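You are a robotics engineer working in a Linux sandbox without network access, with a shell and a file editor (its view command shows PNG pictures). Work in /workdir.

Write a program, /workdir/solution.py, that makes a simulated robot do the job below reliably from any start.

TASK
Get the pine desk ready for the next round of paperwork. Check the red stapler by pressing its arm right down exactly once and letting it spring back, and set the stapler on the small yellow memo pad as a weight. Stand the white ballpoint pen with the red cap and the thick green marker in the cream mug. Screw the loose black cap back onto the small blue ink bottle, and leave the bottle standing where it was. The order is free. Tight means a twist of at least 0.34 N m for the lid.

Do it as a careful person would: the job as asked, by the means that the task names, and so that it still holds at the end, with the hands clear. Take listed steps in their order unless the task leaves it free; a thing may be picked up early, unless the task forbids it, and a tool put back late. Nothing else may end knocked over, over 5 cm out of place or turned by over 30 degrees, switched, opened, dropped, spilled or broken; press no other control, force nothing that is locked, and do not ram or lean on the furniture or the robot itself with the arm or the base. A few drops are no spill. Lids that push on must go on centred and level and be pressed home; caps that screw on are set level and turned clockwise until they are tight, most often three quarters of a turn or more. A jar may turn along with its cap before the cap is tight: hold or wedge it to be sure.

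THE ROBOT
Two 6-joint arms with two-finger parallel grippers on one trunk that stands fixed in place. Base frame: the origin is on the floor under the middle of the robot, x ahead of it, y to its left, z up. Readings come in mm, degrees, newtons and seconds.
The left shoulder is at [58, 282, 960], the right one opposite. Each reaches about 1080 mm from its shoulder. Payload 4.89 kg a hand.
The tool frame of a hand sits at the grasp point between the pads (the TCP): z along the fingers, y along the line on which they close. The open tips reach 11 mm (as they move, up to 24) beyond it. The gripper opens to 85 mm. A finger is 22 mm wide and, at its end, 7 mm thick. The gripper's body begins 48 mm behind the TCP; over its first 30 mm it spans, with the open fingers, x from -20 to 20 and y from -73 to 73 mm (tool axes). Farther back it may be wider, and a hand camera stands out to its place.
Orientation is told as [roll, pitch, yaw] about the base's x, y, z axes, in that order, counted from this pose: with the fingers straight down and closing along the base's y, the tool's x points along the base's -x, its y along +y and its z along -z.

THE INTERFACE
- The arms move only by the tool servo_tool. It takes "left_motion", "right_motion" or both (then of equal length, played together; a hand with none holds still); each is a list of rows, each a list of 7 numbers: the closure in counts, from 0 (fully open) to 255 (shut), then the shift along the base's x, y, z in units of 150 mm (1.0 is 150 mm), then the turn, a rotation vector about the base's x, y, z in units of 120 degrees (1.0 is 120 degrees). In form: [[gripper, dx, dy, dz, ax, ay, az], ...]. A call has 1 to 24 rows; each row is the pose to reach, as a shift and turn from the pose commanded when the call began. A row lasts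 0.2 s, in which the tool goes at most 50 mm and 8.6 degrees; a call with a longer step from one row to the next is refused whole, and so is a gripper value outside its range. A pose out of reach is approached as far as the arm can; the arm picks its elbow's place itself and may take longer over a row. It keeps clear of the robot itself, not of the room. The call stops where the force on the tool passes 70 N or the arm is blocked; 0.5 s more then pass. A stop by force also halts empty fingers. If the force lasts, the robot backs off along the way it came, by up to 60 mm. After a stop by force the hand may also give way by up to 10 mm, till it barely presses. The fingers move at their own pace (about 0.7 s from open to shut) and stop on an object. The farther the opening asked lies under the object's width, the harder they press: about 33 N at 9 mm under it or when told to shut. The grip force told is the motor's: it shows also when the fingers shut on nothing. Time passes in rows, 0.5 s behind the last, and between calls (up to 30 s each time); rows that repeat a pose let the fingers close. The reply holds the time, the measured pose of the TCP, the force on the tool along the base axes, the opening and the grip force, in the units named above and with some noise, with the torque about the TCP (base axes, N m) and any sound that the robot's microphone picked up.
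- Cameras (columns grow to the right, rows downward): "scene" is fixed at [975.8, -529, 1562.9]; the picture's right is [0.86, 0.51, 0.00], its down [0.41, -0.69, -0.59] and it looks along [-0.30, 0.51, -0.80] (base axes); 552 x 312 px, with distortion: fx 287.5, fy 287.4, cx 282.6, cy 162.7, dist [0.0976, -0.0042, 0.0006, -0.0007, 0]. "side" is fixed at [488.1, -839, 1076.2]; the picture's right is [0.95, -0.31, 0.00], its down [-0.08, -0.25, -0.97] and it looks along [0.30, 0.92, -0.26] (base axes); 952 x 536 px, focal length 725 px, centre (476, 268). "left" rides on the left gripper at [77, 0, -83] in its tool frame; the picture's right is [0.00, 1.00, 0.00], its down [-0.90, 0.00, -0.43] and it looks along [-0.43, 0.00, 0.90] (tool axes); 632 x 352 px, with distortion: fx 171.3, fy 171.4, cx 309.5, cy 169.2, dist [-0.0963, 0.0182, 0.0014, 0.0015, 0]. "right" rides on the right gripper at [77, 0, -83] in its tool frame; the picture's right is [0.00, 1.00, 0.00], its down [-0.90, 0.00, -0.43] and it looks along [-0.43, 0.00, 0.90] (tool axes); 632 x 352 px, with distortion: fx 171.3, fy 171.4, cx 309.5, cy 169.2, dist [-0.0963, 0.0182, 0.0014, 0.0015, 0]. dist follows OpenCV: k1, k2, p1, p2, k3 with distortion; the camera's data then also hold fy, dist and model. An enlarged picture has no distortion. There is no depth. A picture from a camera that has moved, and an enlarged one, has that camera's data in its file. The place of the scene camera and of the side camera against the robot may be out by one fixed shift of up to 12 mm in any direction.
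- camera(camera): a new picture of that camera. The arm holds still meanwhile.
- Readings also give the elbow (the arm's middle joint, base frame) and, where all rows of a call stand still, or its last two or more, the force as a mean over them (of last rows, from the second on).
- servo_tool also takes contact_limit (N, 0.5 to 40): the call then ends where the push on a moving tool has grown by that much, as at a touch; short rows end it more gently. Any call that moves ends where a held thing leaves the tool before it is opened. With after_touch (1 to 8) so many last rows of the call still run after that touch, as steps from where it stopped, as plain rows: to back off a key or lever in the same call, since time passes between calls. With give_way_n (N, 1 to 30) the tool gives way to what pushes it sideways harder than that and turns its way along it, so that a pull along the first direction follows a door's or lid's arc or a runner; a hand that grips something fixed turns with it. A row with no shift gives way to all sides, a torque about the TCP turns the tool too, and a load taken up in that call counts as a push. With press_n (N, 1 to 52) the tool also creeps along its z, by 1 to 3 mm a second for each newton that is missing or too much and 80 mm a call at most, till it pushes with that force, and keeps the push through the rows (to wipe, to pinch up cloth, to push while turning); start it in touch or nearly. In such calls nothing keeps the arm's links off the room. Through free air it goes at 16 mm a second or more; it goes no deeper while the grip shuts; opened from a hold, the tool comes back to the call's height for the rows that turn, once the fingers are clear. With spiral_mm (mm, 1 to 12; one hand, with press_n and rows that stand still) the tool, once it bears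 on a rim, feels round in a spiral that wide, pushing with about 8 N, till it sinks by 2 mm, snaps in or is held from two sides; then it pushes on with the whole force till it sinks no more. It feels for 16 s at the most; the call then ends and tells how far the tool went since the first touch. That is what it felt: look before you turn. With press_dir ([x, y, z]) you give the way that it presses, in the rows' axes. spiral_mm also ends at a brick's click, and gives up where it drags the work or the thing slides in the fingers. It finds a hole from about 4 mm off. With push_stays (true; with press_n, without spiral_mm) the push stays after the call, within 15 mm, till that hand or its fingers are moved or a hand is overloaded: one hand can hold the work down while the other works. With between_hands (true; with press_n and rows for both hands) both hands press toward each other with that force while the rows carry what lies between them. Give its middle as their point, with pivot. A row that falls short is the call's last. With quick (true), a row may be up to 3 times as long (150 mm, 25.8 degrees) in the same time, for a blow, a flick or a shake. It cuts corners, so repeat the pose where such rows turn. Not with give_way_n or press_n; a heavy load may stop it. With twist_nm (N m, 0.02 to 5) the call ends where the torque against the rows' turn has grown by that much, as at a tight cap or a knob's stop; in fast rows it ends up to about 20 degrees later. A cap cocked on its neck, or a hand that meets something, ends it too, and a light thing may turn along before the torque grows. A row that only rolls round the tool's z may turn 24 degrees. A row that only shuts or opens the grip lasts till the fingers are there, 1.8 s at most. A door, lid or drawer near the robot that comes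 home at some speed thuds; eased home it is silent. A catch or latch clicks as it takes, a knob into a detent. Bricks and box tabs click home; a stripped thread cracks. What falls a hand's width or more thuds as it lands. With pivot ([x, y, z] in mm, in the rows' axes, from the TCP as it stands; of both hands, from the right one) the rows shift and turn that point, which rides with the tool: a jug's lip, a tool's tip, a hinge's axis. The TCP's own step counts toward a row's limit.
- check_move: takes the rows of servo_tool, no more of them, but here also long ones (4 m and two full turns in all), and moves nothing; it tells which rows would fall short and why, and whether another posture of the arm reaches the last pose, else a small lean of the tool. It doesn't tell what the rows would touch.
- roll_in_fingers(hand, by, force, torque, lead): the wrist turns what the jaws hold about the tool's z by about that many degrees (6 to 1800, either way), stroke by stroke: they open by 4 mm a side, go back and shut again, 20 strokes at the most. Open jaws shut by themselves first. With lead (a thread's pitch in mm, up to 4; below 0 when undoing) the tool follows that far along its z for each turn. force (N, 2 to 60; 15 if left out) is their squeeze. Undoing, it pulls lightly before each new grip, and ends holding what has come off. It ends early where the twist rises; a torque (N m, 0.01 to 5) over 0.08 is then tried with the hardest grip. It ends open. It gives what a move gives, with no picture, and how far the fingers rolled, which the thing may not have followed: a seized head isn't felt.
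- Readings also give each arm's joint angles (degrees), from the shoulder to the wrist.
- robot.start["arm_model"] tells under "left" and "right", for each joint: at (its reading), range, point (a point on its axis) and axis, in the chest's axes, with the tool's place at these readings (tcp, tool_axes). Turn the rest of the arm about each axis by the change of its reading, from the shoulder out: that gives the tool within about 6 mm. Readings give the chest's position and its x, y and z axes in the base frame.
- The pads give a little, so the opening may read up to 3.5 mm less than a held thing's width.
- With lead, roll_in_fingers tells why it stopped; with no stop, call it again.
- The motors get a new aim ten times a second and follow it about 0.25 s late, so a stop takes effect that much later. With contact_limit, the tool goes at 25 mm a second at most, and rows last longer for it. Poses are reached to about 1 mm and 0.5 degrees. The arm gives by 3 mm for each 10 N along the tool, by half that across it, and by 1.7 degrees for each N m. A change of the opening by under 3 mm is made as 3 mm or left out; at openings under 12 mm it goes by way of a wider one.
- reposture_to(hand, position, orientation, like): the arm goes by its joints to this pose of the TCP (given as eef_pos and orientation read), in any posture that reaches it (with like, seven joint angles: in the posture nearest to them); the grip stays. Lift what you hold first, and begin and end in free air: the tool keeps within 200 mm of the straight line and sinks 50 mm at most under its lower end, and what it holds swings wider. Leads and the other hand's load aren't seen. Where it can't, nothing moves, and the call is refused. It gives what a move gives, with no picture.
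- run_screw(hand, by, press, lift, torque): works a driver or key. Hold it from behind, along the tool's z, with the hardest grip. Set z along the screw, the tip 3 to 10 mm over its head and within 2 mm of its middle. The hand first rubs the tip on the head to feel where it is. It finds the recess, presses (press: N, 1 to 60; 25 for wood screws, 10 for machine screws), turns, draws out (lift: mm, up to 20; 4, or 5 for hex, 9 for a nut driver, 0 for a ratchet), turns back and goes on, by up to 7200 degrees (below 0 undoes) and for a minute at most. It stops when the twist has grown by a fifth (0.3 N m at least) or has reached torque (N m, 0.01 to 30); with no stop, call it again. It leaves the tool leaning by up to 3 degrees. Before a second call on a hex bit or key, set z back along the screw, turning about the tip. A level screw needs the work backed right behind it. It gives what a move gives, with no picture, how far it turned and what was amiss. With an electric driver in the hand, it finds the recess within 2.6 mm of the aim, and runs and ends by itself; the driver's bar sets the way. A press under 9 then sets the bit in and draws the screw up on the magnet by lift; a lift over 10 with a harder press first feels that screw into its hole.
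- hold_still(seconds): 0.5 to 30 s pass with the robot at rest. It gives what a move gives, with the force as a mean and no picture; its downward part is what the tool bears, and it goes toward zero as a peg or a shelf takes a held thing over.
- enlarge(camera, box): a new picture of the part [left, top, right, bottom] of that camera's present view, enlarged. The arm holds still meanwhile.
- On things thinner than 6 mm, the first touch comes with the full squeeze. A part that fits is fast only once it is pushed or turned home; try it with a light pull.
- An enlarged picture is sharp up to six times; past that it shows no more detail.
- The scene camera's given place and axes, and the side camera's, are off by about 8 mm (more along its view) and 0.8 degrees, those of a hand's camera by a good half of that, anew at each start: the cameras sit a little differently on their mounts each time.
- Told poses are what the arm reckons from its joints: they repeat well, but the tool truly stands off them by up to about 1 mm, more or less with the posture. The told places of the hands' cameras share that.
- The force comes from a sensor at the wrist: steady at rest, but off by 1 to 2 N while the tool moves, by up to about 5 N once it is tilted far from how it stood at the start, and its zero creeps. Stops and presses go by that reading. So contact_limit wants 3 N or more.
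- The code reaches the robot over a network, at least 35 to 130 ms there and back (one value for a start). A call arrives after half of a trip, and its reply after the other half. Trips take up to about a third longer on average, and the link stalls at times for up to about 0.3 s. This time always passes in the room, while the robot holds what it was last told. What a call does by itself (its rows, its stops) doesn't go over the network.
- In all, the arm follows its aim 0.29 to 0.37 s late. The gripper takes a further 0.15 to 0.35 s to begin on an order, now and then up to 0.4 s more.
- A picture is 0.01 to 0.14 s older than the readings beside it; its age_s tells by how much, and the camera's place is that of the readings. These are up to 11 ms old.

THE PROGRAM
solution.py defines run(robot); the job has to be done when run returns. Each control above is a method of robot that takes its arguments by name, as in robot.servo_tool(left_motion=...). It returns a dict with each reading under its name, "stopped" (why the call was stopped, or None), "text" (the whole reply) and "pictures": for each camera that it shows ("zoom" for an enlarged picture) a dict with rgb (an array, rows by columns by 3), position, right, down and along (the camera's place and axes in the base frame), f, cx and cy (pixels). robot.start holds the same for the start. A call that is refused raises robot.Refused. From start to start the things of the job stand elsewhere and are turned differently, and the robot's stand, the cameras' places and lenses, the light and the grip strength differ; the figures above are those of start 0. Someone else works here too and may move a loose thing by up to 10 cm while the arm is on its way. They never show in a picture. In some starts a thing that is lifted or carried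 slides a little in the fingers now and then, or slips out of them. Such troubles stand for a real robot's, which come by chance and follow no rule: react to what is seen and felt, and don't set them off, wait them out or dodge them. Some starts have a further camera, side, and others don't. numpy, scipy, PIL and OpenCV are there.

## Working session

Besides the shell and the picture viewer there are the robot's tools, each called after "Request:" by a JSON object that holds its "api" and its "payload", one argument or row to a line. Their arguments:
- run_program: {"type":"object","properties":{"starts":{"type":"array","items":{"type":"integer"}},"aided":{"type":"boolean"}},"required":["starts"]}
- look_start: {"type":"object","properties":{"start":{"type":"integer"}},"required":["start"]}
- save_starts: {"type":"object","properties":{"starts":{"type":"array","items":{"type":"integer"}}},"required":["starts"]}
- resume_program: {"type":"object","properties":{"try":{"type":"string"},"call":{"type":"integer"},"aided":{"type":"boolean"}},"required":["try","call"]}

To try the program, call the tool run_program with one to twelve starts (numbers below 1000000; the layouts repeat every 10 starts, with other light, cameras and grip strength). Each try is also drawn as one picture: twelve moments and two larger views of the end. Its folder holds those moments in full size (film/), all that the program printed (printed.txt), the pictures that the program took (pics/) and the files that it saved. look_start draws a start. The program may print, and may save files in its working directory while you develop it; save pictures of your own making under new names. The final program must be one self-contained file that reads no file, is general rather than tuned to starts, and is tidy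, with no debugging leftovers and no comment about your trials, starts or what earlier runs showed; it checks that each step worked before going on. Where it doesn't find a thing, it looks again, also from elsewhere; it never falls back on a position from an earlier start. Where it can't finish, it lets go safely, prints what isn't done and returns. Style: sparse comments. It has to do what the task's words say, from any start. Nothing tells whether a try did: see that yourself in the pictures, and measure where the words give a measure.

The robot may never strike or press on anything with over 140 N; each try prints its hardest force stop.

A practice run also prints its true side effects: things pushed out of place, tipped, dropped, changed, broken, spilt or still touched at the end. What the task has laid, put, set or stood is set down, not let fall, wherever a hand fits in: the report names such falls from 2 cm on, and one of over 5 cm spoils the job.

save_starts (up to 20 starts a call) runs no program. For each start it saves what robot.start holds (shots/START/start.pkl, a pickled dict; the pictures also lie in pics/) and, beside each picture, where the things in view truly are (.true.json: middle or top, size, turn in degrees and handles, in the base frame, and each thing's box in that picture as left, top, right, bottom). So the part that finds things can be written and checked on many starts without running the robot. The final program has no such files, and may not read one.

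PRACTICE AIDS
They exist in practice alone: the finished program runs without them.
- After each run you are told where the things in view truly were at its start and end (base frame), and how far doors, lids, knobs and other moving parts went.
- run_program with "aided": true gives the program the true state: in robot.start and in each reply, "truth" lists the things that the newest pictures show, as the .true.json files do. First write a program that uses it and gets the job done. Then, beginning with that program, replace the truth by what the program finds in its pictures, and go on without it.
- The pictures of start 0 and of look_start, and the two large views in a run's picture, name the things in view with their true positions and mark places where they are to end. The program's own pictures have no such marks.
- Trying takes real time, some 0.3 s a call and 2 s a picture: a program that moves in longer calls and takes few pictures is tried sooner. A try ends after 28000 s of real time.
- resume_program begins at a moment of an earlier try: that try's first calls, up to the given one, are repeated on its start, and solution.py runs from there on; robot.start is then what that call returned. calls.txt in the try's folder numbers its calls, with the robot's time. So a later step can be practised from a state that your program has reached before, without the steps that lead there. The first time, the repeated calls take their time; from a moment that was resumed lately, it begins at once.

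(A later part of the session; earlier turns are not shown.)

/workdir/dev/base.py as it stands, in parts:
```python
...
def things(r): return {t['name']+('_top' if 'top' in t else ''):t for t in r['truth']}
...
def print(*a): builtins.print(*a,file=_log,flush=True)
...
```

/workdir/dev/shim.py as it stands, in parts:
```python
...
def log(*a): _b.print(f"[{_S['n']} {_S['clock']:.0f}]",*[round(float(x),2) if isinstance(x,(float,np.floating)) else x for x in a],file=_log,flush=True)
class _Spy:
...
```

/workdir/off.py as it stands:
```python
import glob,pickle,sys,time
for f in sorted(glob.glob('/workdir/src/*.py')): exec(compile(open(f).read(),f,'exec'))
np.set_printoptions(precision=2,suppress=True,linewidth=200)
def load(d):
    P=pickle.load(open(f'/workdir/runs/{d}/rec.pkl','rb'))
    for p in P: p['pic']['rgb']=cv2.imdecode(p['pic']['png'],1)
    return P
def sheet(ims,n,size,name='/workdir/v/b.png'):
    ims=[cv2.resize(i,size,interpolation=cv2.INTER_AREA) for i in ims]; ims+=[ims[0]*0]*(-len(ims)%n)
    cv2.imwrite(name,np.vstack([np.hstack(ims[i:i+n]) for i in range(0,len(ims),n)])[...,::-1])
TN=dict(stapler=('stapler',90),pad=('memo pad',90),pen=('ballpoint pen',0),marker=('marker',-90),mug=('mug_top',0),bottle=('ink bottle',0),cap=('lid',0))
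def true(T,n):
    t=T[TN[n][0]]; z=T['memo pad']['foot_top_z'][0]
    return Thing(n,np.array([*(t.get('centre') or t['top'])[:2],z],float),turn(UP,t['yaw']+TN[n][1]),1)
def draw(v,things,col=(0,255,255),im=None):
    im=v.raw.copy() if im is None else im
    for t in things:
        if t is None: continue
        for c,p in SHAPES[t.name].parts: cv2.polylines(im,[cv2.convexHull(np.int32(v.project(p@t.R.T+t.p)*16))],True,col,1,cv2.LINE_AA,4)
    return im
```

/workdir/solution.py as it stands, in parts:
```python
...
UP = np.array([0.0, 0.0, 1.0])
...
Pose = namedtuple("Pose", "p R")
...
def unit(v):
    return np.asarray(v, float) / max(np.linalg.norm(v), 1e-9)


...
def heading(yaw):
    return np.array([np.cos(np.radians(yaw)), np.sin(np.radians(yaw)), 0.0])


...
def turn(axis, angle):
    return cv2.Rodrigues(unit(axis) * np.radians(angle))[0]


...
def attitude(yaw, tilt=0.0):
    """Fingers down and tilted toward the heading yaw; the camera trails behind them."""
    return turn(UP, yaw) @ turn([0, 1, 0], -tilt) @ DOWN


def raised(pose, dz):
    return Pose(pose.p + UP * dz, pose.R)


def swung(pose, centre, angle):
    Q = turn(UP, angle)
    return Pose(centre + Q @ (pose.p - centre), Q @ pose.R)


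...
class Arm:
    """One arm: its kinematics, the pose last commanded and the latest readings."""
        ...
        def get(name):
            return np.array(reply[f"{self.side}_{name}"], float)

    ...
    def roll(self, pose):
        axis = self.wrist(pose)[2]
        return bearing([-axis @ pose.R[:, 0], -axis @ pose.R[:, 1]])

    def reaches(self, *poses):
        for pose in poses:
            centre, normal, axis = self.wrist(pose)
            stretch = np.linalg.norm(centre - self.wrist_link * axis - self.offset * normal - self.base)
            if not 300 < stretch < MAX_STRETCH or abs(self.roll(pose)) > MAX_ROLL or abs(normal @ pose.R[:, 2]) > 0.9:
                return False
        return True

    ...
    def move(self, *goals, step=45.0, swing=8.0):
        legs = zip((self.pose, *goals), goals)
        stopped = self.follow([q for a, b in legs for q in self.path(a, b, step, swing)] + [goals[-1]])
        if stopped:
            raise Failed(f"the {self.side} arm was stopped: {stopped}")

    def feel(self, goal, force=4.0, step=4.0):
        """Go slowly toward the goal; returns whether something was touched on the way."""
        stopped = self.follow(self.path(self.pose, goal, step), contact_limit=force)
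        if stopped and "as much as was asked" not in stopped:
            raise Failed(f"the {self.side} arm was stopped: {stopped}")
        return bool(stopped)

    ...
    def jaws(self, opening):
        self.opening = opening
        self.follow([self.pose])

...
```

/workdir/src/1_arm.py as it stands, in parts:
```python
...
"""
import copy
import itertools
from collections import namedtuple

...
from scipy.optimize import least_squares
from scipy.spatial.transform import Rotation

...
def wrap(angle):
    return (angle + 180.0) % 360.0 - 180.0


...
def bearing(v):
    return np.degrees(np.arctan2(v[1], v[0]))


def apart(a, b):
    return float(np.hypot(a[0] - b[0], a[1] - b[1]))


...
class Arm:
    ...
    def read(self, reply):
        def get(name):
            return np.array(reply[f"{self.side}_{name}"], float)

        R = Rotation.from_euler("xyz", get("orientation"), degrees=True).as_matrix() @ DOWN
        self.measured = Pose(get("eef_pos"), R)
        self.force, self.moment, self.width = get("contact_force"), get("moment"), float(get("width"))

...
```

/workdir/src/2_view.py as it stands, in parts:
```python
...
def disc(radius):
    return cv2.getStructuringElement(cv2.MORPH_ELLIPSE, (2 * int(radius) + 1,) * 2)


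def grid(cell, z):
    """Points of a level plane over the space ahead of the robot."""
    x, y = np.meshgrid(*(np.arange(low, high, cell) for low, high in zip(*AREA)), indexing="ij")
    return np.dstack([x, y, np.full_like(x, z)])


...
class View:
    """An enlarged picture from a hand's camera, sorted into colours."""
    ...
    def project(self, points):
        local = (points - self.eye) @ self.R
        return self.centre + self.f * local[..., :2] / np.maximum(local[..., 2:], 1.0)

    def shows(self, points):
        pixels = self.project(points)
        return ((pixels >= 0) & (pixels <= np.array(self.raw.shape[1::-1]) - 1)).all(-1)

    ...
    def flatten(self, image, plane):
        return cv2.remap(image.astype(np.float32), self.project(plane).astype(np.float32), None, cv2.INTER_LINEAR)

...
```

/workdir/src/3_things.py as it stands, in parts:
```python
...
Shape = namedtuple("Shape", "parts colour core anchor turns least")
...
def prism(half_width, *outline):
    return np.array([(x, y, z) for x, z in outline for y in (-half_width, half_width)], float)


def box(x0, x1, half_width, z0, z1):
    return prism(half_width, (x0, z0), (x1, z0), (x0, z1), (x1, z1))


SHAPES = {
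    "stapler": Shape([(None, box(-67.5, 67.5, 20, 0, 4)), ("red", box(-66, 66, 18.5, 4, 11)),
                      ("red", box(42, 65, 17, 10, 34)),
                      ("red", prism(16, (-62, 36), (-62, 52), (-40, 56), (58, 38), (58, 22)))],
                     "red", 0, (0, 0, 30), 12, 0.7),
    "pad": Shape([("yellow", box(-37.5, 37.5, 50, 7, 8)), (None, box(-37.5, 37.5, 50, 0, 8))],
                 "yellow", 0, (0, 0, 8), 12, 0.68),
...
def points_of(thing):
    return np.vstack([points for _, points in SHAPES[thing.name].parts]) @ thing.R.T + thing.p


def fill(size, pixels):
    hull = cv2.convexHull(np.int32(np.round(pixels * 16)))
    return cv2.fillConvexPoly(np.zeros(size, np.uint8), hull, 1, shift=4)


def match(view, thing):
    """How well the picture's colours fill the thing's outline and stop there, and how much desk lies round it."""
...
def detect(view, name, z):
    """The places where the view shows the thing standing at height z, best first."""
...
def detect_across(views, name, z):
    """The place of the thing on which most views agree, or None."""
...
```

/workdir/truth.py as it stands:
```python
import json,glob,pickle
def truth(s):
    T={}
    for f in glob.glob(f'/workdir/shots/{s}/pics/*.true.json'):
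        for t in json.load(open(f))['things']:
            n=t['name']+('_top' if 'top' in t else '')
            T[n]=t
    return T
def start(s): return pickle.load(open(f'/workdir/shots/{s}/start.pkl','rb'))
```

```bash
cd /workdir && python3 - <<'E'
from truth import *
for s in range(10):
    T=truth(s); st=start(s)
    print(s,'z',T['memo pad']['foot_top_z'][0],'chest',[round(x) for x in st['chest position']], ' '.join(f"{n.split()[-1] if n not in('green phone stand','blue phone stand') else n[:1]+'st'}:{int((t.get('centre') or t['top'])[0])},{int((t.get('centre') or t['top'])[1])},{int(t['yaw'])}" for n,t in sorted(T.items()) if 'yaw' in t and n not in('mug','tape roll')))
E
python3 - <<'E'
import re
s=open('/workdir/src/3_things.py').read()
old=s[s.index('    "stapler": Shape('):s.index('    "pad": Shape(')]
new='''    "stapler": Shape([(None, box(-67.5, 67.5, 20, 0, 4)), ("red", box(-66, 66, 16.5, 4, 8)),
                      ("red", box(46, 62, 14, 8, 32)),
                      ("red", prism(12, (-60, 38), (-58, 51), (-38, 56), (58, 33), (58, 22)))],
                     "red", 0, (0, 0, 30), 12, 0.72),
'''
open('/workdir/src/3_things.py','w').write(s.replace(old,new))
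E
cat > t3.py <<'E'
from off import *
M=pickle.load(open('M.pkl','rb')); ims=[]; E={}; S={}
t0=time.time()
for s in (0,2,3,4,5,6,7,8,9):
    P=load(f'007_start{s}'); V=[]
    for i,p in enumerate(P):
        m,g,z=M[s,p['side']]; v=View(p['pic'],m,g)
        if p['tag']=='survey': V.append(v)
        for n in SHAPES:
            if p['tag']!='survey' and not TN[n][0].startswith(p['tag']): continue
            D=detect(v,n,z); t=true(p['truth'],n)
            u=v.project(points_of(t)); inside=(u>0).all() and (u<[632,350]).all()
            d=D[0] if D else None
            if p['tag']!='survey':
                if s==2: ims.append(draw(v,[d]))
                if d is None: print('MISS',s,n,match(v,t)); continue
                E.setdefault(n,[]).append([*(d.p-t.p)[:2],wrap(bearing(d.R[:,0])-bearing(t.R[:,0]))*(SHAPES[n].turns>1),d.score])
            else:
                if inside and not any(apart(d.p,t.p)<10 for d in D): print('miss',s,i,n,np.array(match(v,t)))
                for d in D:
                    if apart(d.p,t.p)>10: print('false',s,i,n,d.p-t.p,round(d.score,2))
                    else: S.setdefault(n,[]).append(d.score)
    out=[]
    for n in SHAPES:
        d=detect_across(V,n,z); out.append(None if d is None else round(apart(d.p,true(P[-1]['truth'],n).p),1))
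    print(s,out)
for n,e in E.items(): print(n,np.array(e).T,np.percentile(S[n],[0,10,50,100]),len(S[n]))
print(time.time()-t0)
sheet(ims,3,(632,352))
E
python3 t3.py
```

```text
0 z 748.0 chest [0, 0, 960] pen:736,-140,88 gst:982,218,-92 bottle:748,312,-30 lid:743,98,-92 marker:777,-373,96 pad:874,134,-92 mug_top:783,-233,-92 stapler:849,-35,-92 dispenser:790,601,178
1 z 756.0 chest [0, 0, 960] pen:740,-209,83 bst:962,-412,-112 bottle:935,262,-4 lid:768,29,-97 marker:841,-496,117 pad:902,53,-97 mug_top:779,-305,-97 stapler:862,-113,-97
2 z 744.0 chest [0, 0, 960] pen:795,-125,87 bst:1029,-315,-108 card:852,-545,-93 bottle:898,385,-133 lid:809,114,-93 marker:817,-610,70 pad:941,146,-93 stick:815,-432,-93 mouse:1061,-462,-68 pad:1051,-461,-93 mug_top:840,-219,-93 stapler:911,-22,-93 dispenser:871,615,177
3 z 759.0 chest [0, 0, 960] pen:766,-175,83 bottle:834,265,-176 lid:794,63,-97 marker:815,-573,9 pad:928,87,-97 mug_top:806,-271,-97 stapler:888,-79,-97
4 z 748.0 chest [0, 0, 960] pen:780,-141,89 bottle:802,390,-75 lid:786,98,-91 marker:744,-610,-18 pad:917,135,-91 mug_top:828,-233,-91 stapler:893,-35,-91
5 z 743.0 chest [0, 0, 960] pen:754,5,95 gst:956,390,-85 bottle:723,398,-110 lid:733,243,-85 marker:940,-311,173 pad:859,294,-85 mug_top:812,-82,-85 stapler:854,123,-85
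6 z 759.0 chest [0, 0, 960] pen:794,-130,86 bottle:946,352,-72 lid:813,108,-94 marker:885,-394,-126 pad:946,138,-94 mug_top:837,-225,-94 stapler:913,-30,-94
7 z 745.0 chest [0, 0, 960] pen:740,-143,88 bst:977,-328,-107 bottle:749,379,104 lid:749,96,-92 marker:750,-602,-40 pad:881,131,-92 mug_top:786,-236,-92 stapler:854,-38,-92
8 z 743.0 chest [0, 0, 960] pen:784,-89,91 bottle:880,288,-51 lid:781,150,-89 marker:812,-407,77 pad:910,192,-89 mug_top:836,-179,-89 stapler:893,22,-89 dispenser:806,654,-179
9 z 756.0 chest [0, 0, 960] pen:762,-79,87 bottle:887,413,-44 lid:774,159,-93 marker:743,-536,71 pad:906,193,-93 mug_top:808,-173,-93 stapler:877,24,-93
false 0 11 mug [-118.37  395.83    2.39] 0.8
miss 0 12 marker [0.28 0.34]
miss 0 13 pen [0.21 0.51]
0 [1.0, 1.0, 1.4, 1.8, 1.5, 1.2, 1.6]
false 2 0 stapler [-43.68 636.19   1.06] 0.78
2 [1.4, 0.8, 2.2, 0.4, 2.0, 0.6, 1.4]
false 3 0 stapler [ -9.49 634.95   0.38] 0.81
false 3 1 stapler [ -7.17 631.12   0.38] 0.75
miss 3 13 pen [0.31 0.69]
3 [0.2, 2.0, 1.8, 0.1, 1.0, 1.1, 0.4]
false 4 4 mug [167.34 569.35   1.9 ] 0.81
4 [1.2, 1.7, 1.3, 0.5, 1.7, 1.0, 0.5]
false 5 3 cap [ -4.62 151.38   0.08] 0.8
5 [2.3, 3.0, 0.5, 1.7, 2.0, 0.7, 1.9]
false 6 0 stapler [-32.82 636.66   1.73] 0.78
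false 6 4 cap [389.69  45.34   1.73] 0.71
6 [1.3, 1.8, 2.7, 1.1, 1.9, 0.7, 1.5]
miss 7 13 pen [0.07 0.45]
7 [0.9, 1.3, 3.0, 2.2, 3.5, 0.3, 3.3]
false 8 4 mug [138.4  555.93   2.76] 0.82
false 8 9 mug [ -2.33 -14.96   0.11] 0.88
false 8 11 cap [123.64 181.91   0.11] 0.69
8 [2.3, 2.0, 0.5, 1.4, 1.8, 0.9, 1.2]
false 9 13 mug [ -5.53 -16.38   1.19] 0.86
false 9 13 mug [ 137.78 -212.08    1.19] 0.79
9 [1.1, 1.9, 1.3, 2.2, 1.9, 0.3, 0.7]
bottle [[ 0.53  1.01 -0.53 -0.62  1.36 -0.76 -0.17 -0.92 -0.24]
 [ 0.02  0.36 -1.28  0.46 -0.76  0.35  0.17  0.17  0.08]
 [ 0.    0.    0.    0.    0.    0.   -0.    0.    0.  ]
 [ 0.99  0.95  0.99  0.98  0.98  0.96  0.98  0.99  0.99]] [0.72 0.89 0.93 0.97] 38
cap [[ 0.2   0.51 -0.09 -0.37  0.97  0.23  0.52 -0.33  0.41]
 [ 0.54  0.46 -1.    0.09 -0.69 -0.19  0.3  -0.08  0.3 ]
 [ 0.    0.    0.    0.    0.    0.    0.    0.    0.  ]
 [ 0.96  0.97  0.96  0.96  0.96  0.95  0.96  0.96  0.97]] [0.76 0.81 0.87 0.94] 56
pad [[ 0.66  0.92 -0.23 -1.43  0.59 -1.43  0.33  0.12  0.04]
 [ 0.07  0.37 -0.09 -0.51 -0.59 -0.56  0.02 -0.17 -0.09]
 [ 0.2  -0.6   0.4  -0.5   0.1  -0.8  -0.1  -0.1   0.3 ]
 [ 0.88  0.88  0.89  0.88  0.87  0.88  0.88  0.88  0.87]] [0.7  0.83 0.86 0.87] 60
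stapler [[ 0.27  0.97  0.09 -1.01  1.17 -0.29  0.27 -0.06  0.75]
 [-0.79 -0.12 -0.92  0.51 -1.61  0.22 -0.69 -0.49 -0.14]
 [ 0.2  -0.6   0.1  -0.5   0.4  -0.8  -0.4  -0.4  -0.  ]
 [ 0.93  0.88  0.91  0.88  0.96  0.89  0.93  0.96  0.94]] [0.74 0.81 0.93 0.98] 50
pen [[-0.17 -0.63  0.34  0.5   0.27  1.33 -1.13  0.57 -0.17]
 [ 1.54  0.85  0.67  0.39 -1.02  2.54  0.73  0.95  0.2 ]
 [ 0.2  -0.3   0.3  -0.4  -0.1  -0.5  -0.4  -0.6   0.  ]
 [ 0.87  0.87  0.88  0.85  0.88  0.88  0.88  0.9   0.9 ]] [0.53 0.72 0.84 0.93] 48
mug [[ -1.39  -1.1   -1.78  -0.39  -0.25   0.43  -1.67  -0.49  -1.88]
 [ -0.18   1.09   0.02  -0.1    0.36   0.24   0.85  -0.16  -0.23]
 [  0.8   -0.6  121.    -0.2    0.4   -0.8   -0.4   -0.4    1.2 ]
 [  0.96   0.94   0.93   0.95   0.93   0.94   0.92   0.94   0.93]] [0.82 0.93 0.96 0.98] 47
marker [[-0.62 -0.02 -0.23  0.17  1.64  1.68  0.18 -0.81 -1.49]
 [ 0.76 -0.09 -0.22 -0.25 -1.07 -0.39 -0.01 -0.05 -0.05]
 [-0.3  -0.4   0.6   0.    0.4   0.6   0.1   0.7   0.4 ]
 [ 0.96  0.96  0.94  0.93  0.93  0.95  0.96  0.92  0.94]] [0.65 0.72 0.9  0.96] 26
60.609328508377075
```

```bash
cd /workdir && cat >> dev/shim.py <<'E'
_TN=dict(stapler=('stapler',90),pad=('memo pad',90),pen=('ballpoint pen',0),marker=('marker',-90),mug=('mug_top',0),bottle=('ink bottle',0),cap=('lid',0))
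def _true(n):
    t=_S['truth'][_TN[n][0]]; z=_S['truth']['memo pad']['foot_top_z'][0]
    return Thing(n,np.array([*(t.get('centre') or t['top'])[:2],z],float),turn(UP,t['yaw']+_TN[n][1]),1)
def _tr(n):
    t=_S['truth'].get(n,{}); return {k:t[k] for k in('centre','yaw','tilt','foot_top_z','now') if k in t}
E
cat > dev/e6.py <<'E'
def run(robot):
    robot=_Spy(robot)
    L,R=Arm(robot,'left'),Arm(robot,'right')
    def park(a): a.move(Pose(np.array([600,a.sign*400,1020.]),attitude(0)))
    park(R)
    s=_true('stapler'); pad=_true('pad'); yaw=bearing(s.R[:,0]); z0=s.p[2]
    top=Pose(s.p+s.R@[-42,0,56+23.7],attitude(yaw))
    L.opening=0
    L.move(raised(top,100),raised(top,6))
    for d in range(0,45,3):
        L.move(raised(top,-d)); log(d,L.measured.p-top.p,L.force,_tr('stapler arm'),_tr('stapler'))
        if abs(L.force[2])>50: break
    L.move(raised(top,30),step=10); log(_tr('stapler arm'))
    for x in (0,50):
      for h in (30,20,12,6,2):
        g=Pose(s.p+s.R@[x,0,h+22.5],attitude(yaw))
        L.opening=60
        if h==30: L.move(raised(g,60))
        L.move(g); L.jaws(0); log(x,h,L.width,L.force,_tr('stapler arm'),_tr('stapler')); L.jaws(60)
      L.move(raised(g,90))
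    g=Pose(s.p+s.R@[0,0,2+22.5],attitude(yaw))
    L.move(raised(g,90),g); L.jaws(0); L.move(raised(g,30)); log(L.width,L.force,L.moment*100,_tr('stapler arm'),_tr('stapler'))
    robot.camera(camera='side'); robot.camera(camera='left')
    h=swung(Pose(g.p+pad.p-s.p+8*UP,g.R),pad.p,90)
    L.move(raised(g,80),raised(h,70),raised(h,6)); log(L.width,L.force,L.moment*100,_tr('stapler arm'),_tr('stapler'))
    log(L.feel(raised(h,-6),step=2),L.measured.p-h.p,L.force,_tr('stapler'))
    L.jaws(60); L.move(raised(h,120)); log(_tr('stapler'),_tr('memo pad'))
    robot.camera(camera='side')
    park(L)
E
cat src/*.py dev/shim.py dev/e6.py > solution.py
```

```text
(no output)
```

Request:
{"api": "run_program", "payload": {
  "starts": [0],
  "aided": true
}}

```text
start 0: the program crashed; ended at 53 s after 36 calls; force stops 0; side effects: none; picture: runs/008_start0/film.png
truly, at the start (base frame, mm): stapler arm middle [843.0, -35.0, 784.0], turned to -0.0 degrees (shut 0.0, open 7.0); stapler middle [849.0, -35.0, 765.0], turned -92.0 degrees; memo pad middle [874.0, 134.0, 752.0], turned -92.0 degrees; ballpoint pen middle [736.0, -140.0, 752.0], turned 88.0 degrees; mug top [783.0, -233.0, 755.0], turned -92.0 degrees; marker middle [777.0, -373.0, 755.0], turned 96.0 degrees; ink bottle middle [748.0, 312.0, 774.0], turned -30.0 degrees; mug middle [782.0, -251.0, 795.0], turned -92.0 degrees; lid middle [743.0, 98.0, 753.0], turned -92.0 degrees; green phone stand back rest middle [981.0, 218.0, 798.0], turned to 27.0 degrees (shut 10.0, open 84.0); green phone stand middle [982.0, 218.0, 755.0], turned -92.0 degrees; tape dispenser middle [790.0, 601.0, 779.0], turned 178.0 degrees; blue phone stand back rest middle [975.0, -324.0, 798.0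], turned to 27.0 degrees (shut 10.0, open 84.0); tape roll middle [791.0, 638.0, 787.0], turned -92.0 degrees
truly, at the end (base frame, mm): stapler arm middle [841.0, -35.0, 784.0], turned to -0.0 degrees (shut 0.0, open 7.0); stapler middle [848.0, -35.0, 765.0], turned -92.0 degrees; memo pad middle [874.0, 134.0, 752.0], turned -92.0 degrees; ballpoint pen middle [736.0, -140.0, 752.0], turned 88.0 degrees; mug top [783.0, -233.0, 755.0], turned -92.0 degrees; marker middle [777.0, -373.0, 755.0], turned 96.0 degrees; ink bottle middle [748.0, 312.0, 774.0], turned -30.0 degrees; keyboard left key middle [1014.0, -115.0, 768.0], slid to -0.0 (shut 0.0, open 3.0); lid middle [743.0, 98.0, 753.0], turned -92.0 degrees; keyboard dash key middle [1038.0, -44.0, 768.0], slid to -0.0 (shut 0.0, open 3.0); keyboard space key middle [1019.0, 47.0, 768.0], slid to -0.0 (shut 0.0, open 3.0); keyboard stop key middle [1038.0, -25.0, 768.0], slid to -0.0 (shut 0.0, open 3.0); keyboard comma key middle [1039.0, -6.0, 768.0], slid to -0.0 (shut 0.0, open 3.0); keyboard down key middle [1014.0, -134.0, 768.0], slid to -0.0 (shut 0.0, open 3.0); keyboard m key middle [1039.0, 13.0, 768.0], slid to -0.0 (shut 0.0, open 3.0); keyboard n key middle [1040.0, 32.0, 768.0], slid to -0.0 (shut 0.0, open 3.0)
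truly, parts that move: stapler arm turns from 0 (shut) to 7 (open) degrees: -0 at the start, -0 to 7.3 on the way, -0 at the end; green phone stand back rest turns from 10 (shut) to 84 (open) degrees: 27 at the start, 27 to 27 on the way, 27 at the end; blue phone stand back rest turns from 10 (shut) to 84 (open) degrees: 27 at the start, 27 to 27 on the way, 27 at the end; keyboard left key slides from 0 (shut) to 3 (open) mm: -0 at the start, -0 to -0 on the way, -0 at the end; keyboard space key slides from 0 (shut) to 3 (open) mm: -0 at the start, -0 to -0 on the way, -0 at the end; keyboard down key slides from 0 (shut) to 3 (open) mm: -0 at the start, -0 to -0 on the way, -0 at the end; keyboard dash key slides from 0 (shut) to 3 (open) mm: -0 at the start, -0 to -0 on the way, -0 at the end; keyboard stop key slides from 0 (shut) to 3 (open) mm: -0 at the start, -0 to -0 on the way, -0 at the end
Traceback (most recent call last):
  File "solution.py", line 493, in run
    if h==30: L.move(raised(g,60))
              ~~~~~~^^^^^^^^^^^^^^
  File "solution.py", line 148, in move
    raise Failed(f"the {self.side} arm was stopped: {stopped}")
<run_path>.Failed: the left arm was stopped: out of reach
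```

```bash
cd /workdir && ./lg
```

```text
/workdir/runs/008_start0
[3 6] 0 [ 0.2 -0.1 -0.1] [ 0.1 -0.4 0.3] {c: [843, -35, 784], now: -0} {c: [849, -35, 765], yaw: -92, tilt: 0, z: [748, 782]}
[4 7] 3 [ 0.2 -0.1 -0.5] [-0.7 0.3 5. ] {c: [843, -35, 784], now: -0} {c: [849, -35, 765], yaw: -92, tilt: 0, z: [748, 782]}
[5 8] 6 [-0.2 0. -1.8] [-2.2 0.7 8.3] {c: [842, -35, 783], now: 0.8} {c: [849, -35, 765], yaw: -92, tilt: 0, z: [748, 782]}
[6 10] 9 [-0.8 0. -3. ] [-3.3 2. 11.3] {c: [842, -35, 782], now: 1.5} {c: [849, -35, 765], yaw: -92, tilt: 0, z: [748, 782]}
[7 11] 12 [-1. 0. -4.1] [-6.9 1.7 14.2] {c: [842, -35, 782], now: 2.3} {c: [849, -35, 765], yaw: -92, tilt: 0, z: [748, 782]}
[8 12] 15 [-1.6 -0.1 -5.5] [-8.1 2.1 17.6] {c: [842, -35, 781], now: 3.2} {c: [849, -35, 765], yaw: -92, tilt: 0, z: [748, 782]}
[9 13] 18 [-1.7 0. -6.5] [-9.8 4.4 20.2] {c: [842, -35, 780], now: 3.9} {c: [849, -35, 765], yaw: -92, tilt: 0, z: [748, 782]}
[10 14] 21 [-1.9 0. -8. ] [-12.9 4.4 24.2] {c: [842, -35, 779], now: 4.9} {c: [849, -35, 765], yaw: -92, tilt: 0, z: [748, 782]}
[11 16] 24 [-2.6 0. -9.2] [-15.3 5. 27.2] {c: [842, -35, 778], now: 5.7} {c: [849, -35, 765], yaw: -92, tilt: 0, z: [748, 782]}
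[12 17] 27 [ -2.8 -0.1 -10.4] [-15.8 5.4 29.5] {c: [842, -35, 777], now: 6.5} {c: [849, -35, 765], yaw: -92, tilt: 0, z: [748, 782]}
[13 18] 30 [ -2.9 0.1 -11.7] [-16.8 5.5 32.1] {c: [842, -35, 777], now: 7.3} {c: [849, -35, 765], yaw: -92, tilt: 0, z: [748, 782]}
[14 19] 33 [ -2.8 0.1 -11.8] [-19.8 5.5 38.3] {c: [842, -35, 777], now: 7.3} {c: [849, -35, 765], yaw: -92, tilt: 0, z: [748, 782]}
[15 20] 36 [ -2.8 0.1 -11.8] [-21.3 6.1 43.8] {c: [842, -35, 777], now: 7.3} {c: [849, -35, 765], yaw: -92, tilt: 0, z: [748, 782]}
[16 22] 39 [ -2.7 0.1 -11.9] [-23. 6.8 48.6] {c: [842, -35, 777], now: 7.3} {c: [849, -35, 765], yaw: -92, tilt: 0, z: [748, 782]}
[17 23] 42 [ -2.8 0. -12. ] [-23.2 8.5 53.6] {c: [842, -35, 777], now: 7.3} {c: [850, -35, 765], yaw: -92, tilt: 0, z: [748, 782]}
[18 25] {c: [843, -35, 784], now: -0}
[21 30] 0 30 28 [-6. 2.7 8.6] {c: [843, -34, 784], now: 0.1} {c: [850, -34, 765], yaw: -92, tilt: 0, z: [748, 782]}
[24 35] 0 20 28 [ 0.3 -0.1 0.4] {c: [843, -34, 784], now: -0} {c: [849, -34, 765], yaw: -92, tilt: 0, z: [748, 782]}
[27 40] 0 12 27.6 [-2. 0.7 3.7] {c: [842, -34, 784], now: -0} {c: [848, -34, 765], yaw: -92, tilt: 0, z: [748, 782]}
[30 44] 0 6 38.1 [-0.3 0.6 0.2] {c: [842, -34, 784], now: -0} {c: [848, -35, 765], yaw: -92, tilt: 0, z: [748, 782]}
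[33 49] 0 2 38.1 [-0.1 -0.1 2.9] {c: [841, -35, 784], now: -0} {c: [848, -35, 765], yaw: -92, tilt: 0, z: [748, 782]}
[36 53] ! servo_tool [left hand out of reach, approached as far as the arm can: row 1 (row 1: joint 3 at its end (1 is at the shoulder); short by 19 mm and 0 degrees)]
    if h==30: L.move(raised(g,60))
              ~~~~~~^^^^^^^^^^^^^^
  File "solution.py", line 148, in move
    raise Failed(f"the {self.side} arm was stopped: {stopped}")
<run_path>.Failed: the left arm was stopped: out of reach
```

```bash
cd /workdir && cat > dev/e7.py <<'E'
def run(robot):
    robot=_Spy(robot)
    L,R=Arm(robot,'left'),Arm(robot,'right')
    def park(a): a.move(Pose(np.array([600,a.sign*400,1020.]),attitude(0)))
    def snap(a): 
        p=robot.camera(camera=a.side)['pictures'][a.side]
    park(R)
    s=_true('stapler'); pad=_true('pad'); yaw=bearing(s.R[:,0]); z0=s.p[2]
    g=Pose(s.p+s.R@[-4,0,1.5+22.3*np.cos(np.radians(18))+11*np.sin(np.radians(18))],attitude(yaw,18))
    L.opening=60
    L.move(raised(g,90),g); f=L.force; m=L.moment; L.jaws(0); L.move(raised(g,25),step=15); log(L.width,L.force-f,(L.moment-m)*100,_tr('stapler arm'),_tr('stapler'))
    snap(L)
    h=swung(Pose(g.p+pad.p-s.p+8*UP,g.R),pad.p,-90)
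    L.move(raised(h,17),raised(h,6),step=20); log(L.width,L.force,L.moment*100,_tr('stapler arm'),_tr('stapler'))
    log(L.feel(raised(h,-6),step=2),L.measured.p-h.p,L.force,_tr('stapler'))
    L.jaws(60); L.move(raised(h,120)); log(_tr('stapler'),_tr('memo pad'))
    b=_true('bottle'); g=Pose(b.p+28*UP,attitude(0)); L.move(raised(g,120),g); L.jaws(0); L.move(raised(g,5),raised(swung(g,b.p,-100),5),swung(g,b.p,-100)); L.jaws(60); L.move(raised(L.pose,120)); log(_tr('ink bottle'))
    park(L)
    mug=_true('mug')
    for n,tn,w,iy in (('marker','marker',14,-10),('pen','ballpoint pen',9,60)):
        t=_true(n); best=None
        for e in (1,-1):
            d=t.R[:,0]*e
            if n=='pen' and e==-1: continue
            Rm=attitude(bearing(d),-30); c=t.p+d*45+UP*w/2
            tcp=c-Rm[:,2]*((1.5+23.7*np.cos(np.radians(30))+5.5-w/2)/np.cos(np.radians(30)))
            g=Pose(tcp,Rm); log(n,e,R.reaches(g),R.roll(g),apart(tcp,mug.p))
            if R.reaches(g,raised(g,150)) and best is None: best=g,t.p-d*69+UP*w/2
        g,end=best; tip=(end-g.p)@g.R
        R.opening=36; R.move(raised(g,150),raised(g,10)); log(R.feel(g),R.force); R.jaws(0); log(R.width,R.force,_tr(tn))
        R.move(raised(g,30),step=15); log(R.width,R.force,_tr(tn)); snap(R)
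        Ri=attitude(iy,45); low=Pose(mug.p+UP*7+heading(iy)*12-Ri@tip,Ri); axis=Ri@unit([np.cos(np.radians(30)),0,.5])
        hi=Pose(low.p-axis*40+UP*80,Ri); log(R.reaches(low,hi))
        R.move(raised(g,150),hi); log(R.width,_tr(tn)); snap(R); robot.camera(camera='side')
        R.move(Pose(low.p-axis*20,Ri),step=20); log(R.feel(Pose(low.p+axis*10,Ri),3,2),R.measured.p-low.p,R.force,_tr(tn)); robot.camera(camera='side')
        R.jaws(36); log(_tr(tn)); R.move(Pose(R.pose.p-Ri[:,2]*70,Ri),step=15); log(_tr(tn)); R.move(raised(R.pose,60)); snap(R)
    park(R); robot.camera(camera='side')
E
cat src/*.py dev/shim.py dev/e7.py > solution.py
```

```text
(no output)
```

Request:
{"api": "run_program", "payload": {
  "starts": [0],
  "aided": true
}}

```text
start 0: the program ran to its end; ended at 91 s after 49 calls; force stops 0; side effects: none; picture: runs/009_start0/film.png
truly, at the start (base frame, mm): stapler arm middle [843.0, -35.0, 784.0], turned to -0.0 degrees (shut 0.0, open 7.0); stapler middle [849.0, -35.0, 765.0], turned -92.0 degrees; memo pad middle [874.0, 134.0, 752.0], turned -92.0 degrees; ballpoint pen middle [736.0, -140.0, 752.0], turned 88.0 degrees; mug top [783.0, -233.0, 755.0], turned -92.0 degrees; marker middle [777.0, -373.0, 755.0], turned 96.0 degrees; ink bottle middle [748.0, 312.0, 774.0], turned -30.0 degrees; mug middle [782.0, -251.0, 795.0], turned -92.0 degrees; lid middle [743.0, 98.0, 753.0], turned -92.0 degrees; green phone stand back rest middle [981.0, 218.0, 798.0], turned to 27.0 degrees (shut 10.0, open 84.0); green phone stand middle [982.0, 218.0, 755.0], turned -92.0 degrees; tape dispenser middle [790.0, 601.0, 779.0], turned 178.0 degrees; blue phone stand back rest middle [975.0, -324.0, 798.0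], turned to 27.0 degrees (shut 10.0, open 84.0); tape roll middle [791.0, 638.0, 787.0], turned -92.0 degrees
truly, at the end (base frame, mm): stapler arm middle [874.0, 140.0, 792.0], turned to -0.0 degrees (shut 0.0, open 7.0); stapler middle [874.0, 134.0, 773.0], turned 178.0 degrees; memo pad middle [874.0, 134.0, 752.0], turned -92.0 degrees; ballpoint pen middle [794.0, -215.0, 820.0], turned 57.0 degrees; mug top [783.0, -232.0, 755.0], turned -94.0 degrees; marker middle [792.0, -236.0, 817.0], turned -94.0 degrees; ink bottle middle [748.0, 312.0, 774.0], turned -130.0 degrees; mug middle [781.0, -250.0, 795.0], turned -94.0 degrees; tape dispenser middle [790.0, 601.0, 779.0], turned 178.0 degrees; tape roll middle [791.0, 638.0, 787.0], turned -92.0 degrees; clipboard jaw middle [935.0, 656.0, 1007.0], turned to -0.0 degrees (shut 0.0, open 22.0); lid middle [743.0, 98.0, 753.0], turned -92.0 degrees; letter middle [932.0, 570.0, 801.0], turned -2.0 degrees; letter middle [932.0, 580.0, 809.0], turned -2.0 degrees; letter middle [933.0, 590.0, 816.0], turned -2.0 degrees; notebook middle [933.0, 607.0, 824.0], turned -92.0 degrees
truly, parts that move: stapler arm turns from 0 (shut) to 7 (open) degrees: -0 at the start, -0 to -0 on the way, -0 at the end; green phone stand back rest turns from 10 (shut) to 84 (open) degrees: 27 at the start, 27 to 27 on the way, 27 at the end; blue phone stand back rest turns from 10 (shut) to 84 (open) degrees: 27 at the start, 27 to 27 on the way, 27 at the end; keyboard left key slides from 0 (shut) to 3 (open) mm: -0 at the start, -0 to -0 on the way, -0 at the end; keyboard space key slides from 0 (shut) to 3 (open) mm: -0 at the start, -0 to -0 on the way, -0 at the end; keyboard dash key slides from 0 (shut) to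 3 (open) mm: -0 at the start, -0 to -0 on the way, -0 at the end; keyboard stop key slides from 0 (shut) to 3 (open) mm: -0 at the start, -0 to -0 on the way, -0 at the end; keyboard down key slides from 0 (shut) to 3 (open) mm: -0 at the start, -0 to -0 on the way, -0 at the end
```

```bash
cd /workdir && ./lg; ls runs/009*/ runs/009*/pics
```

```text
/workdir/runs/009_start0
[4 8] 39.9 [ 0. 0.1 -3.2] [-1. -4. -4.] {c: [843, -35, 809], now: -0} {c: [849, -35, 789], yaw: -92, tilt: 0, z: [772, 806]}
[6 12] 39.9 [ 0.6 0. -1.2] [ 7. 6. -1.] {c: [874, 140, 798], now: -0} {c: [874, 134, 778], yaw: 178, tilt: 0, z: [761, 796]}
[7 14] True [-0.1 0. 0.1] [ 1.2 0.5 -0.6] {c: [874, 134, 773], yaw: 178, tilt: 0, z: [756, 790]}
[9 17] {c: [874, 134, 773], yaw: 178, tilt: 0, z: [756, 790]} {c: [874, 134, 752], yaw: -92, tilt: 0, z: [748, 756]}
[14 30] {c: [748, 312, 774], yaw: -130, tilt: 0, z: [748, 801]}
[15 34] marker 1 True 9.03 143.27
[15 34] marker -1 True -164.87 158.78
[18 42] False [0. 0.4 1.2]
[19 44] 16.4 [0.2 0.5 1.3] {c: [777, -373, 755], yaw: 96, tilt: 0, z: [748, 762]}
[20 45] 16.4 [ 0. -0.3 0.4] {c: [777, -373, 785], yaw: 96, tilt: 0, z: [778, 792]}
[21 45] True
[23 52] 16.4 {c: [823, -240, 941], yaw: -100, tilt: 75, z: [872, 1009]}
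[27 58] True [-0.8 0.7 -2.5] [-1.2 0.9 2.3] {c: [805, -237, 822], yaw: -100, tilt: 66, z: [756, 888]}
[29 60] {c: [793, -234, 817], yaw: -91, tilt: 57, z: [754, 879]}
[30 62] {c: [793, -234, 817], yaw: -91, tilt: 57, z: [754, 879]}
[32 63] pen 1 True 60 157.8
[34 70] False [0.3 0.4 1.2]
[35 71] 10.5 [0.5 0.6 0.8] {c: [736, -141, 752], yaw: 169, tilt: 90, z: [748, 757]}
[36 73] 10.5 [0.2 0.6 0.7] {c: [736, -141, 783], yaw: -159, tilt: 90, z: [778, 788]}
[37 73] True
[38 77] 10.5 {c: [804, -199, 940], yaw: 60, tilt: 165, z: [872, 1008]}
[42 82] True [-0.5 -1.3 -3.9] [-1.1 -1.7 1.2] {c: [794, -215, 820], yaw: 60, tilt: 157, z: [755, 885]}
[44 84] {c: [794, -215, 820], yaw: 57, tilt: 157, z: [755, 885]}
[45 86] {c: [794, -215, 820], yaw: 57, tilt: 157, z: [755, 885]}
runs/009_start0/:
calls.txt
film
film.png
log.txt
pics
printed.txt
solution.py

runs/009_start0/pics:
000_left.json
000_left.png
000_right.json
000_right.png
000_scene.json
000_scene.png
000_side.json
000_side.png
006_left.json
006_left.png
028_right.json
028_right.png
032_right.json
032_right.png
033_side.json
033_side.png
037_side.json
037_side.png
042_right.json
042_right.png
048_right.json
048_right.png
051_right.json
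051_right.png
052_side.json
052_side.png
056_side.json
056_side.png
061_right.json
061_right.png
063_side.json
063_side.png
```

```bash
cd /workdir && python3 - <<'E'
from off import *
d='runs/009_start0/pics/'
ims=[]
for n in '006_left 028_right 032_right 042_right 051_right 061_right'.split(): ims.append(cv2.imread(d+n+'.png')[...,::-1])
for n in '037_side 056_side 063_side'.split(): ims.append(cv2.imread(d+n+'.png')[170:470,300:840,::-1])
sheet(ims,3,(500,280))
E
```

```text
(no output)
```

View /workdir/v/b.png

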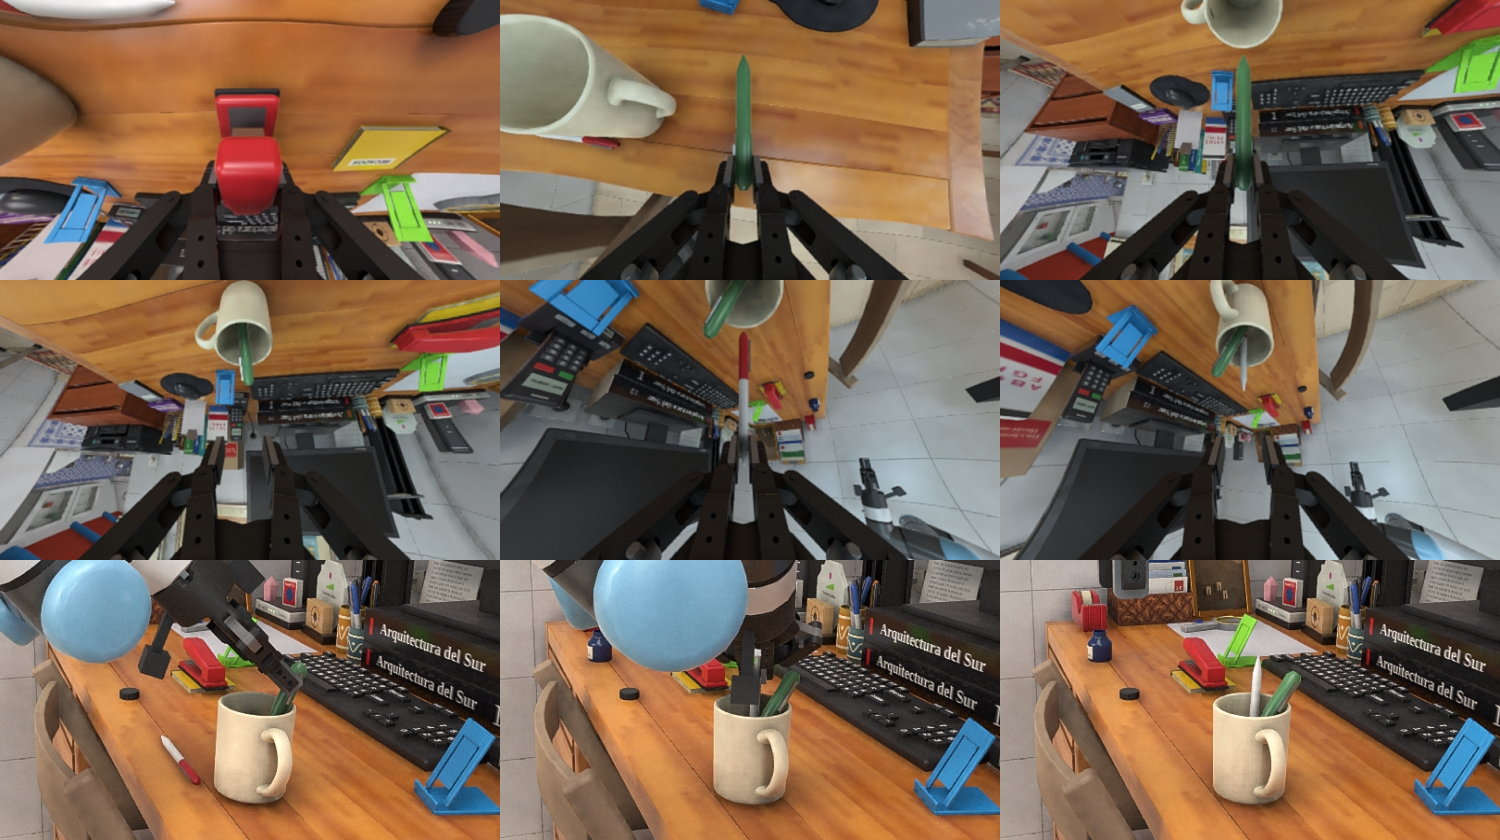

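```bash
cd /workdir
python3 - <<'E'
s=open('/workdir/src/1_arm.py').read()
s=s.replace("import copy\nimport itertools","import copy\nimport functools\nimport itertools")
s=s.replace("from scipy.spatial.transform import Rotation","from scipy.spatial import ConvexHull, cKDTree\nfrom scipy.spatial.distance import cdist\nfrom scipy.spatial.transform import Rotation")
open('/workdir/src/1_arm.py','w').write(s)
E
cat > src/4_desk.py <<'E'


CELL = 7.0
MARGIN = 16.0


@functools.cache
def solid(name):
    """A search tree of points that fill the thing, in its own frame."""
    filled = []
    for _, points in SHAPES[name].parts:
        axes = [np.linspace(low, high, int((high - low) / CELL) + 2) for low, high in zip(points.min(0), points.max(0))]
        cells = np.array(list(itertools.product(*axes)))
        faces = ConvexHull(points, qhull_options="QJ").equations
        filled.append(cells[(cells @ faces[:, :3].T + faces[:, 3]).max(1) < 1.0])
    return cKDTree(np.vstack(filled))


def squeeze(gaps):
    """The cost of coming close, from the gaps of each sphere at each pose."""
    return float((np.maximum(MARGIN - gaps.min(-1), 0) ** 3).sum()) / 30


class Desk:
    """What is known of the desk: its height and outline, the things of the job and the clutter round them."""

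    def __init__(self):
        self.z = None
        self.things = {}
        self.inset = self.clutter = None

    def chart(self, views):
        """Find the top's outline, and carve away the space through which some view sees bare desk."""
        plane = grid(CELL, self.z)
        shown = sum(view.shows(plane) for view in views)
        pine = sum(view.flatten(view.masks["pine"], plane) for view in views)
        bare = cv2.morphologyEx(np.uint8(pine > 0.75 * np.maximum(shown, 1)), cv2.MORPH_OPEN, disc(4))
        patches = ndimage.label(bare)[0]
        large = np.bincount(patches.ravel())[patches] * bare > 200
        top = fill(bare.shape, np.argwhere(large)[:, ::-1])
        self.inset = CELL * (ndimage.distance_transform_edt(top) - ndimage.distance_transform_edt(1 - top))

        ahead = np.cumsum(top, axis=0) == 0
        tallest = np.where(ahead, np.where(self.inset < -45, 50, 0), 110)
        strange = []
        for view in views:
            known = np.zeros(view.raw.shape[:2], np.uint8)
            for points in map(points_of, self.things.values()):
                if view.shows(points).any():
                    known |= fill(known.shape, view.project(points))
            strange.append(~view.masks["desk"] & (cv2.dilate(known, disc(5)) == 0))
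        filled = []
        for height in np.arange(2.0, tallest.max(), CELL):
            layer = plane + height * UP
            free = sum(view.flatten(view.masks["desk"], layer) > 0.9 for view in views)
            taken = sum(view.flatten(mask, layer) > 0.5 for view, mask in zip(views, strange))
            tallest[(free > 0) & (height < CELL)] = 0
            filled.append(layer[(free == 0) & (taken > 1) & (height < tallest)])
        self.clutter = cKDTree(np.vstack(filled))

    def crowding(self, spheres, *ignored):
        """The cost of how close the spheres (poses by spheres by x, y, z, radius) come to things and clutter."""
        centres, radii = spheres[..., :3], spheres[..., 3]
        far = MARGIN + radii.max()
        cost = squeeze(self.clutter.query(centres, distance_upper_bound=far)[0] - radii)
        for name, thing in self.things.items():
            if name not in ignored:
                cost += 3 * squeeze(solid(name).query((centres - thing.p) @ thing.R, distance_upper_bound=far)[0] - radii)
        return cost

    def spots(self):
        """Places well inside the top's outline."""
        return grid(CELL, self.z)[::3, ::3][self.inset[::3, ::3] > 45]
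E
cat > t5.py <<'E'
from off import *
M=pickle.load(open('M.pkl','rb')); ims=[]
def show(D,V):
    pl=grid(2.,D.z); num=sum(v.flatten(v.rgb,pl)*(1/np.linalg.norm(pl-v.eye,axis=2)[...,None]*300)**12 for v in V); den=sum(v.shows(pl)[...,None]*(1/np.linalg.norm(pl-v.eye,axis=2)[...,None]*300)**12 for v in V)
    o=np.uint8(np.clip(num/(den+1e-12),0,255))
    H=np.zeros(D.inset.shape); P=D.clutter.data; ij=np.int64(np.round((P[:,:2]-AREA[0])/CELL)); np.maximum.at(H,(ij[:,0],ij[:,1]),P[:,2]-D.z+10)
    h=cv2.applyColorMap(np.uint8(H*2),cv2.COLORMAP_TURBO)[...,::-1].copy(); h[H==0]=0; h[abs(D.inset-7)<1]=255
    h=cv2.resize(h,o.shape[1::-1],interpolation=cv2.INTER_NEAREST)
    return [o[::-1,::-1],h[::-1,::-1]]
if __name__=='__main__':
  for s in (0,2,4,5):
    P=load(f'007_start{s}'); V=[View(p['pic'],*M[s,p['side']][:2]) for p in P if p['tag']=='survey']
    D=Desk(); D.z=M[s,'left'][2]; D.things={n:true(P[-1]['truth'],n) for n in SHAPES}
    t=time.time(); D.chart(V); print(time.time()-t,len(D.clutter.data),[len(solid(n).data) for n in SHAPES])
    ims+=show(D,V)
  sheet(ims,2,(704,272))
E
python3 t5.py
```

```text
0.23519587516784668 20178 [884, 960, 103, 162, 2261, 383, 72]
0.2350010871887207 26964 [884, 960, 103, 162, 2261, 383, 72]
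0.2315077781677246 21959 [884, 960, 103, 162, 2261, 383, 72]
0.23280596733093262 21047 [884, 960, 103, 162, 2261, 383, 72]
```

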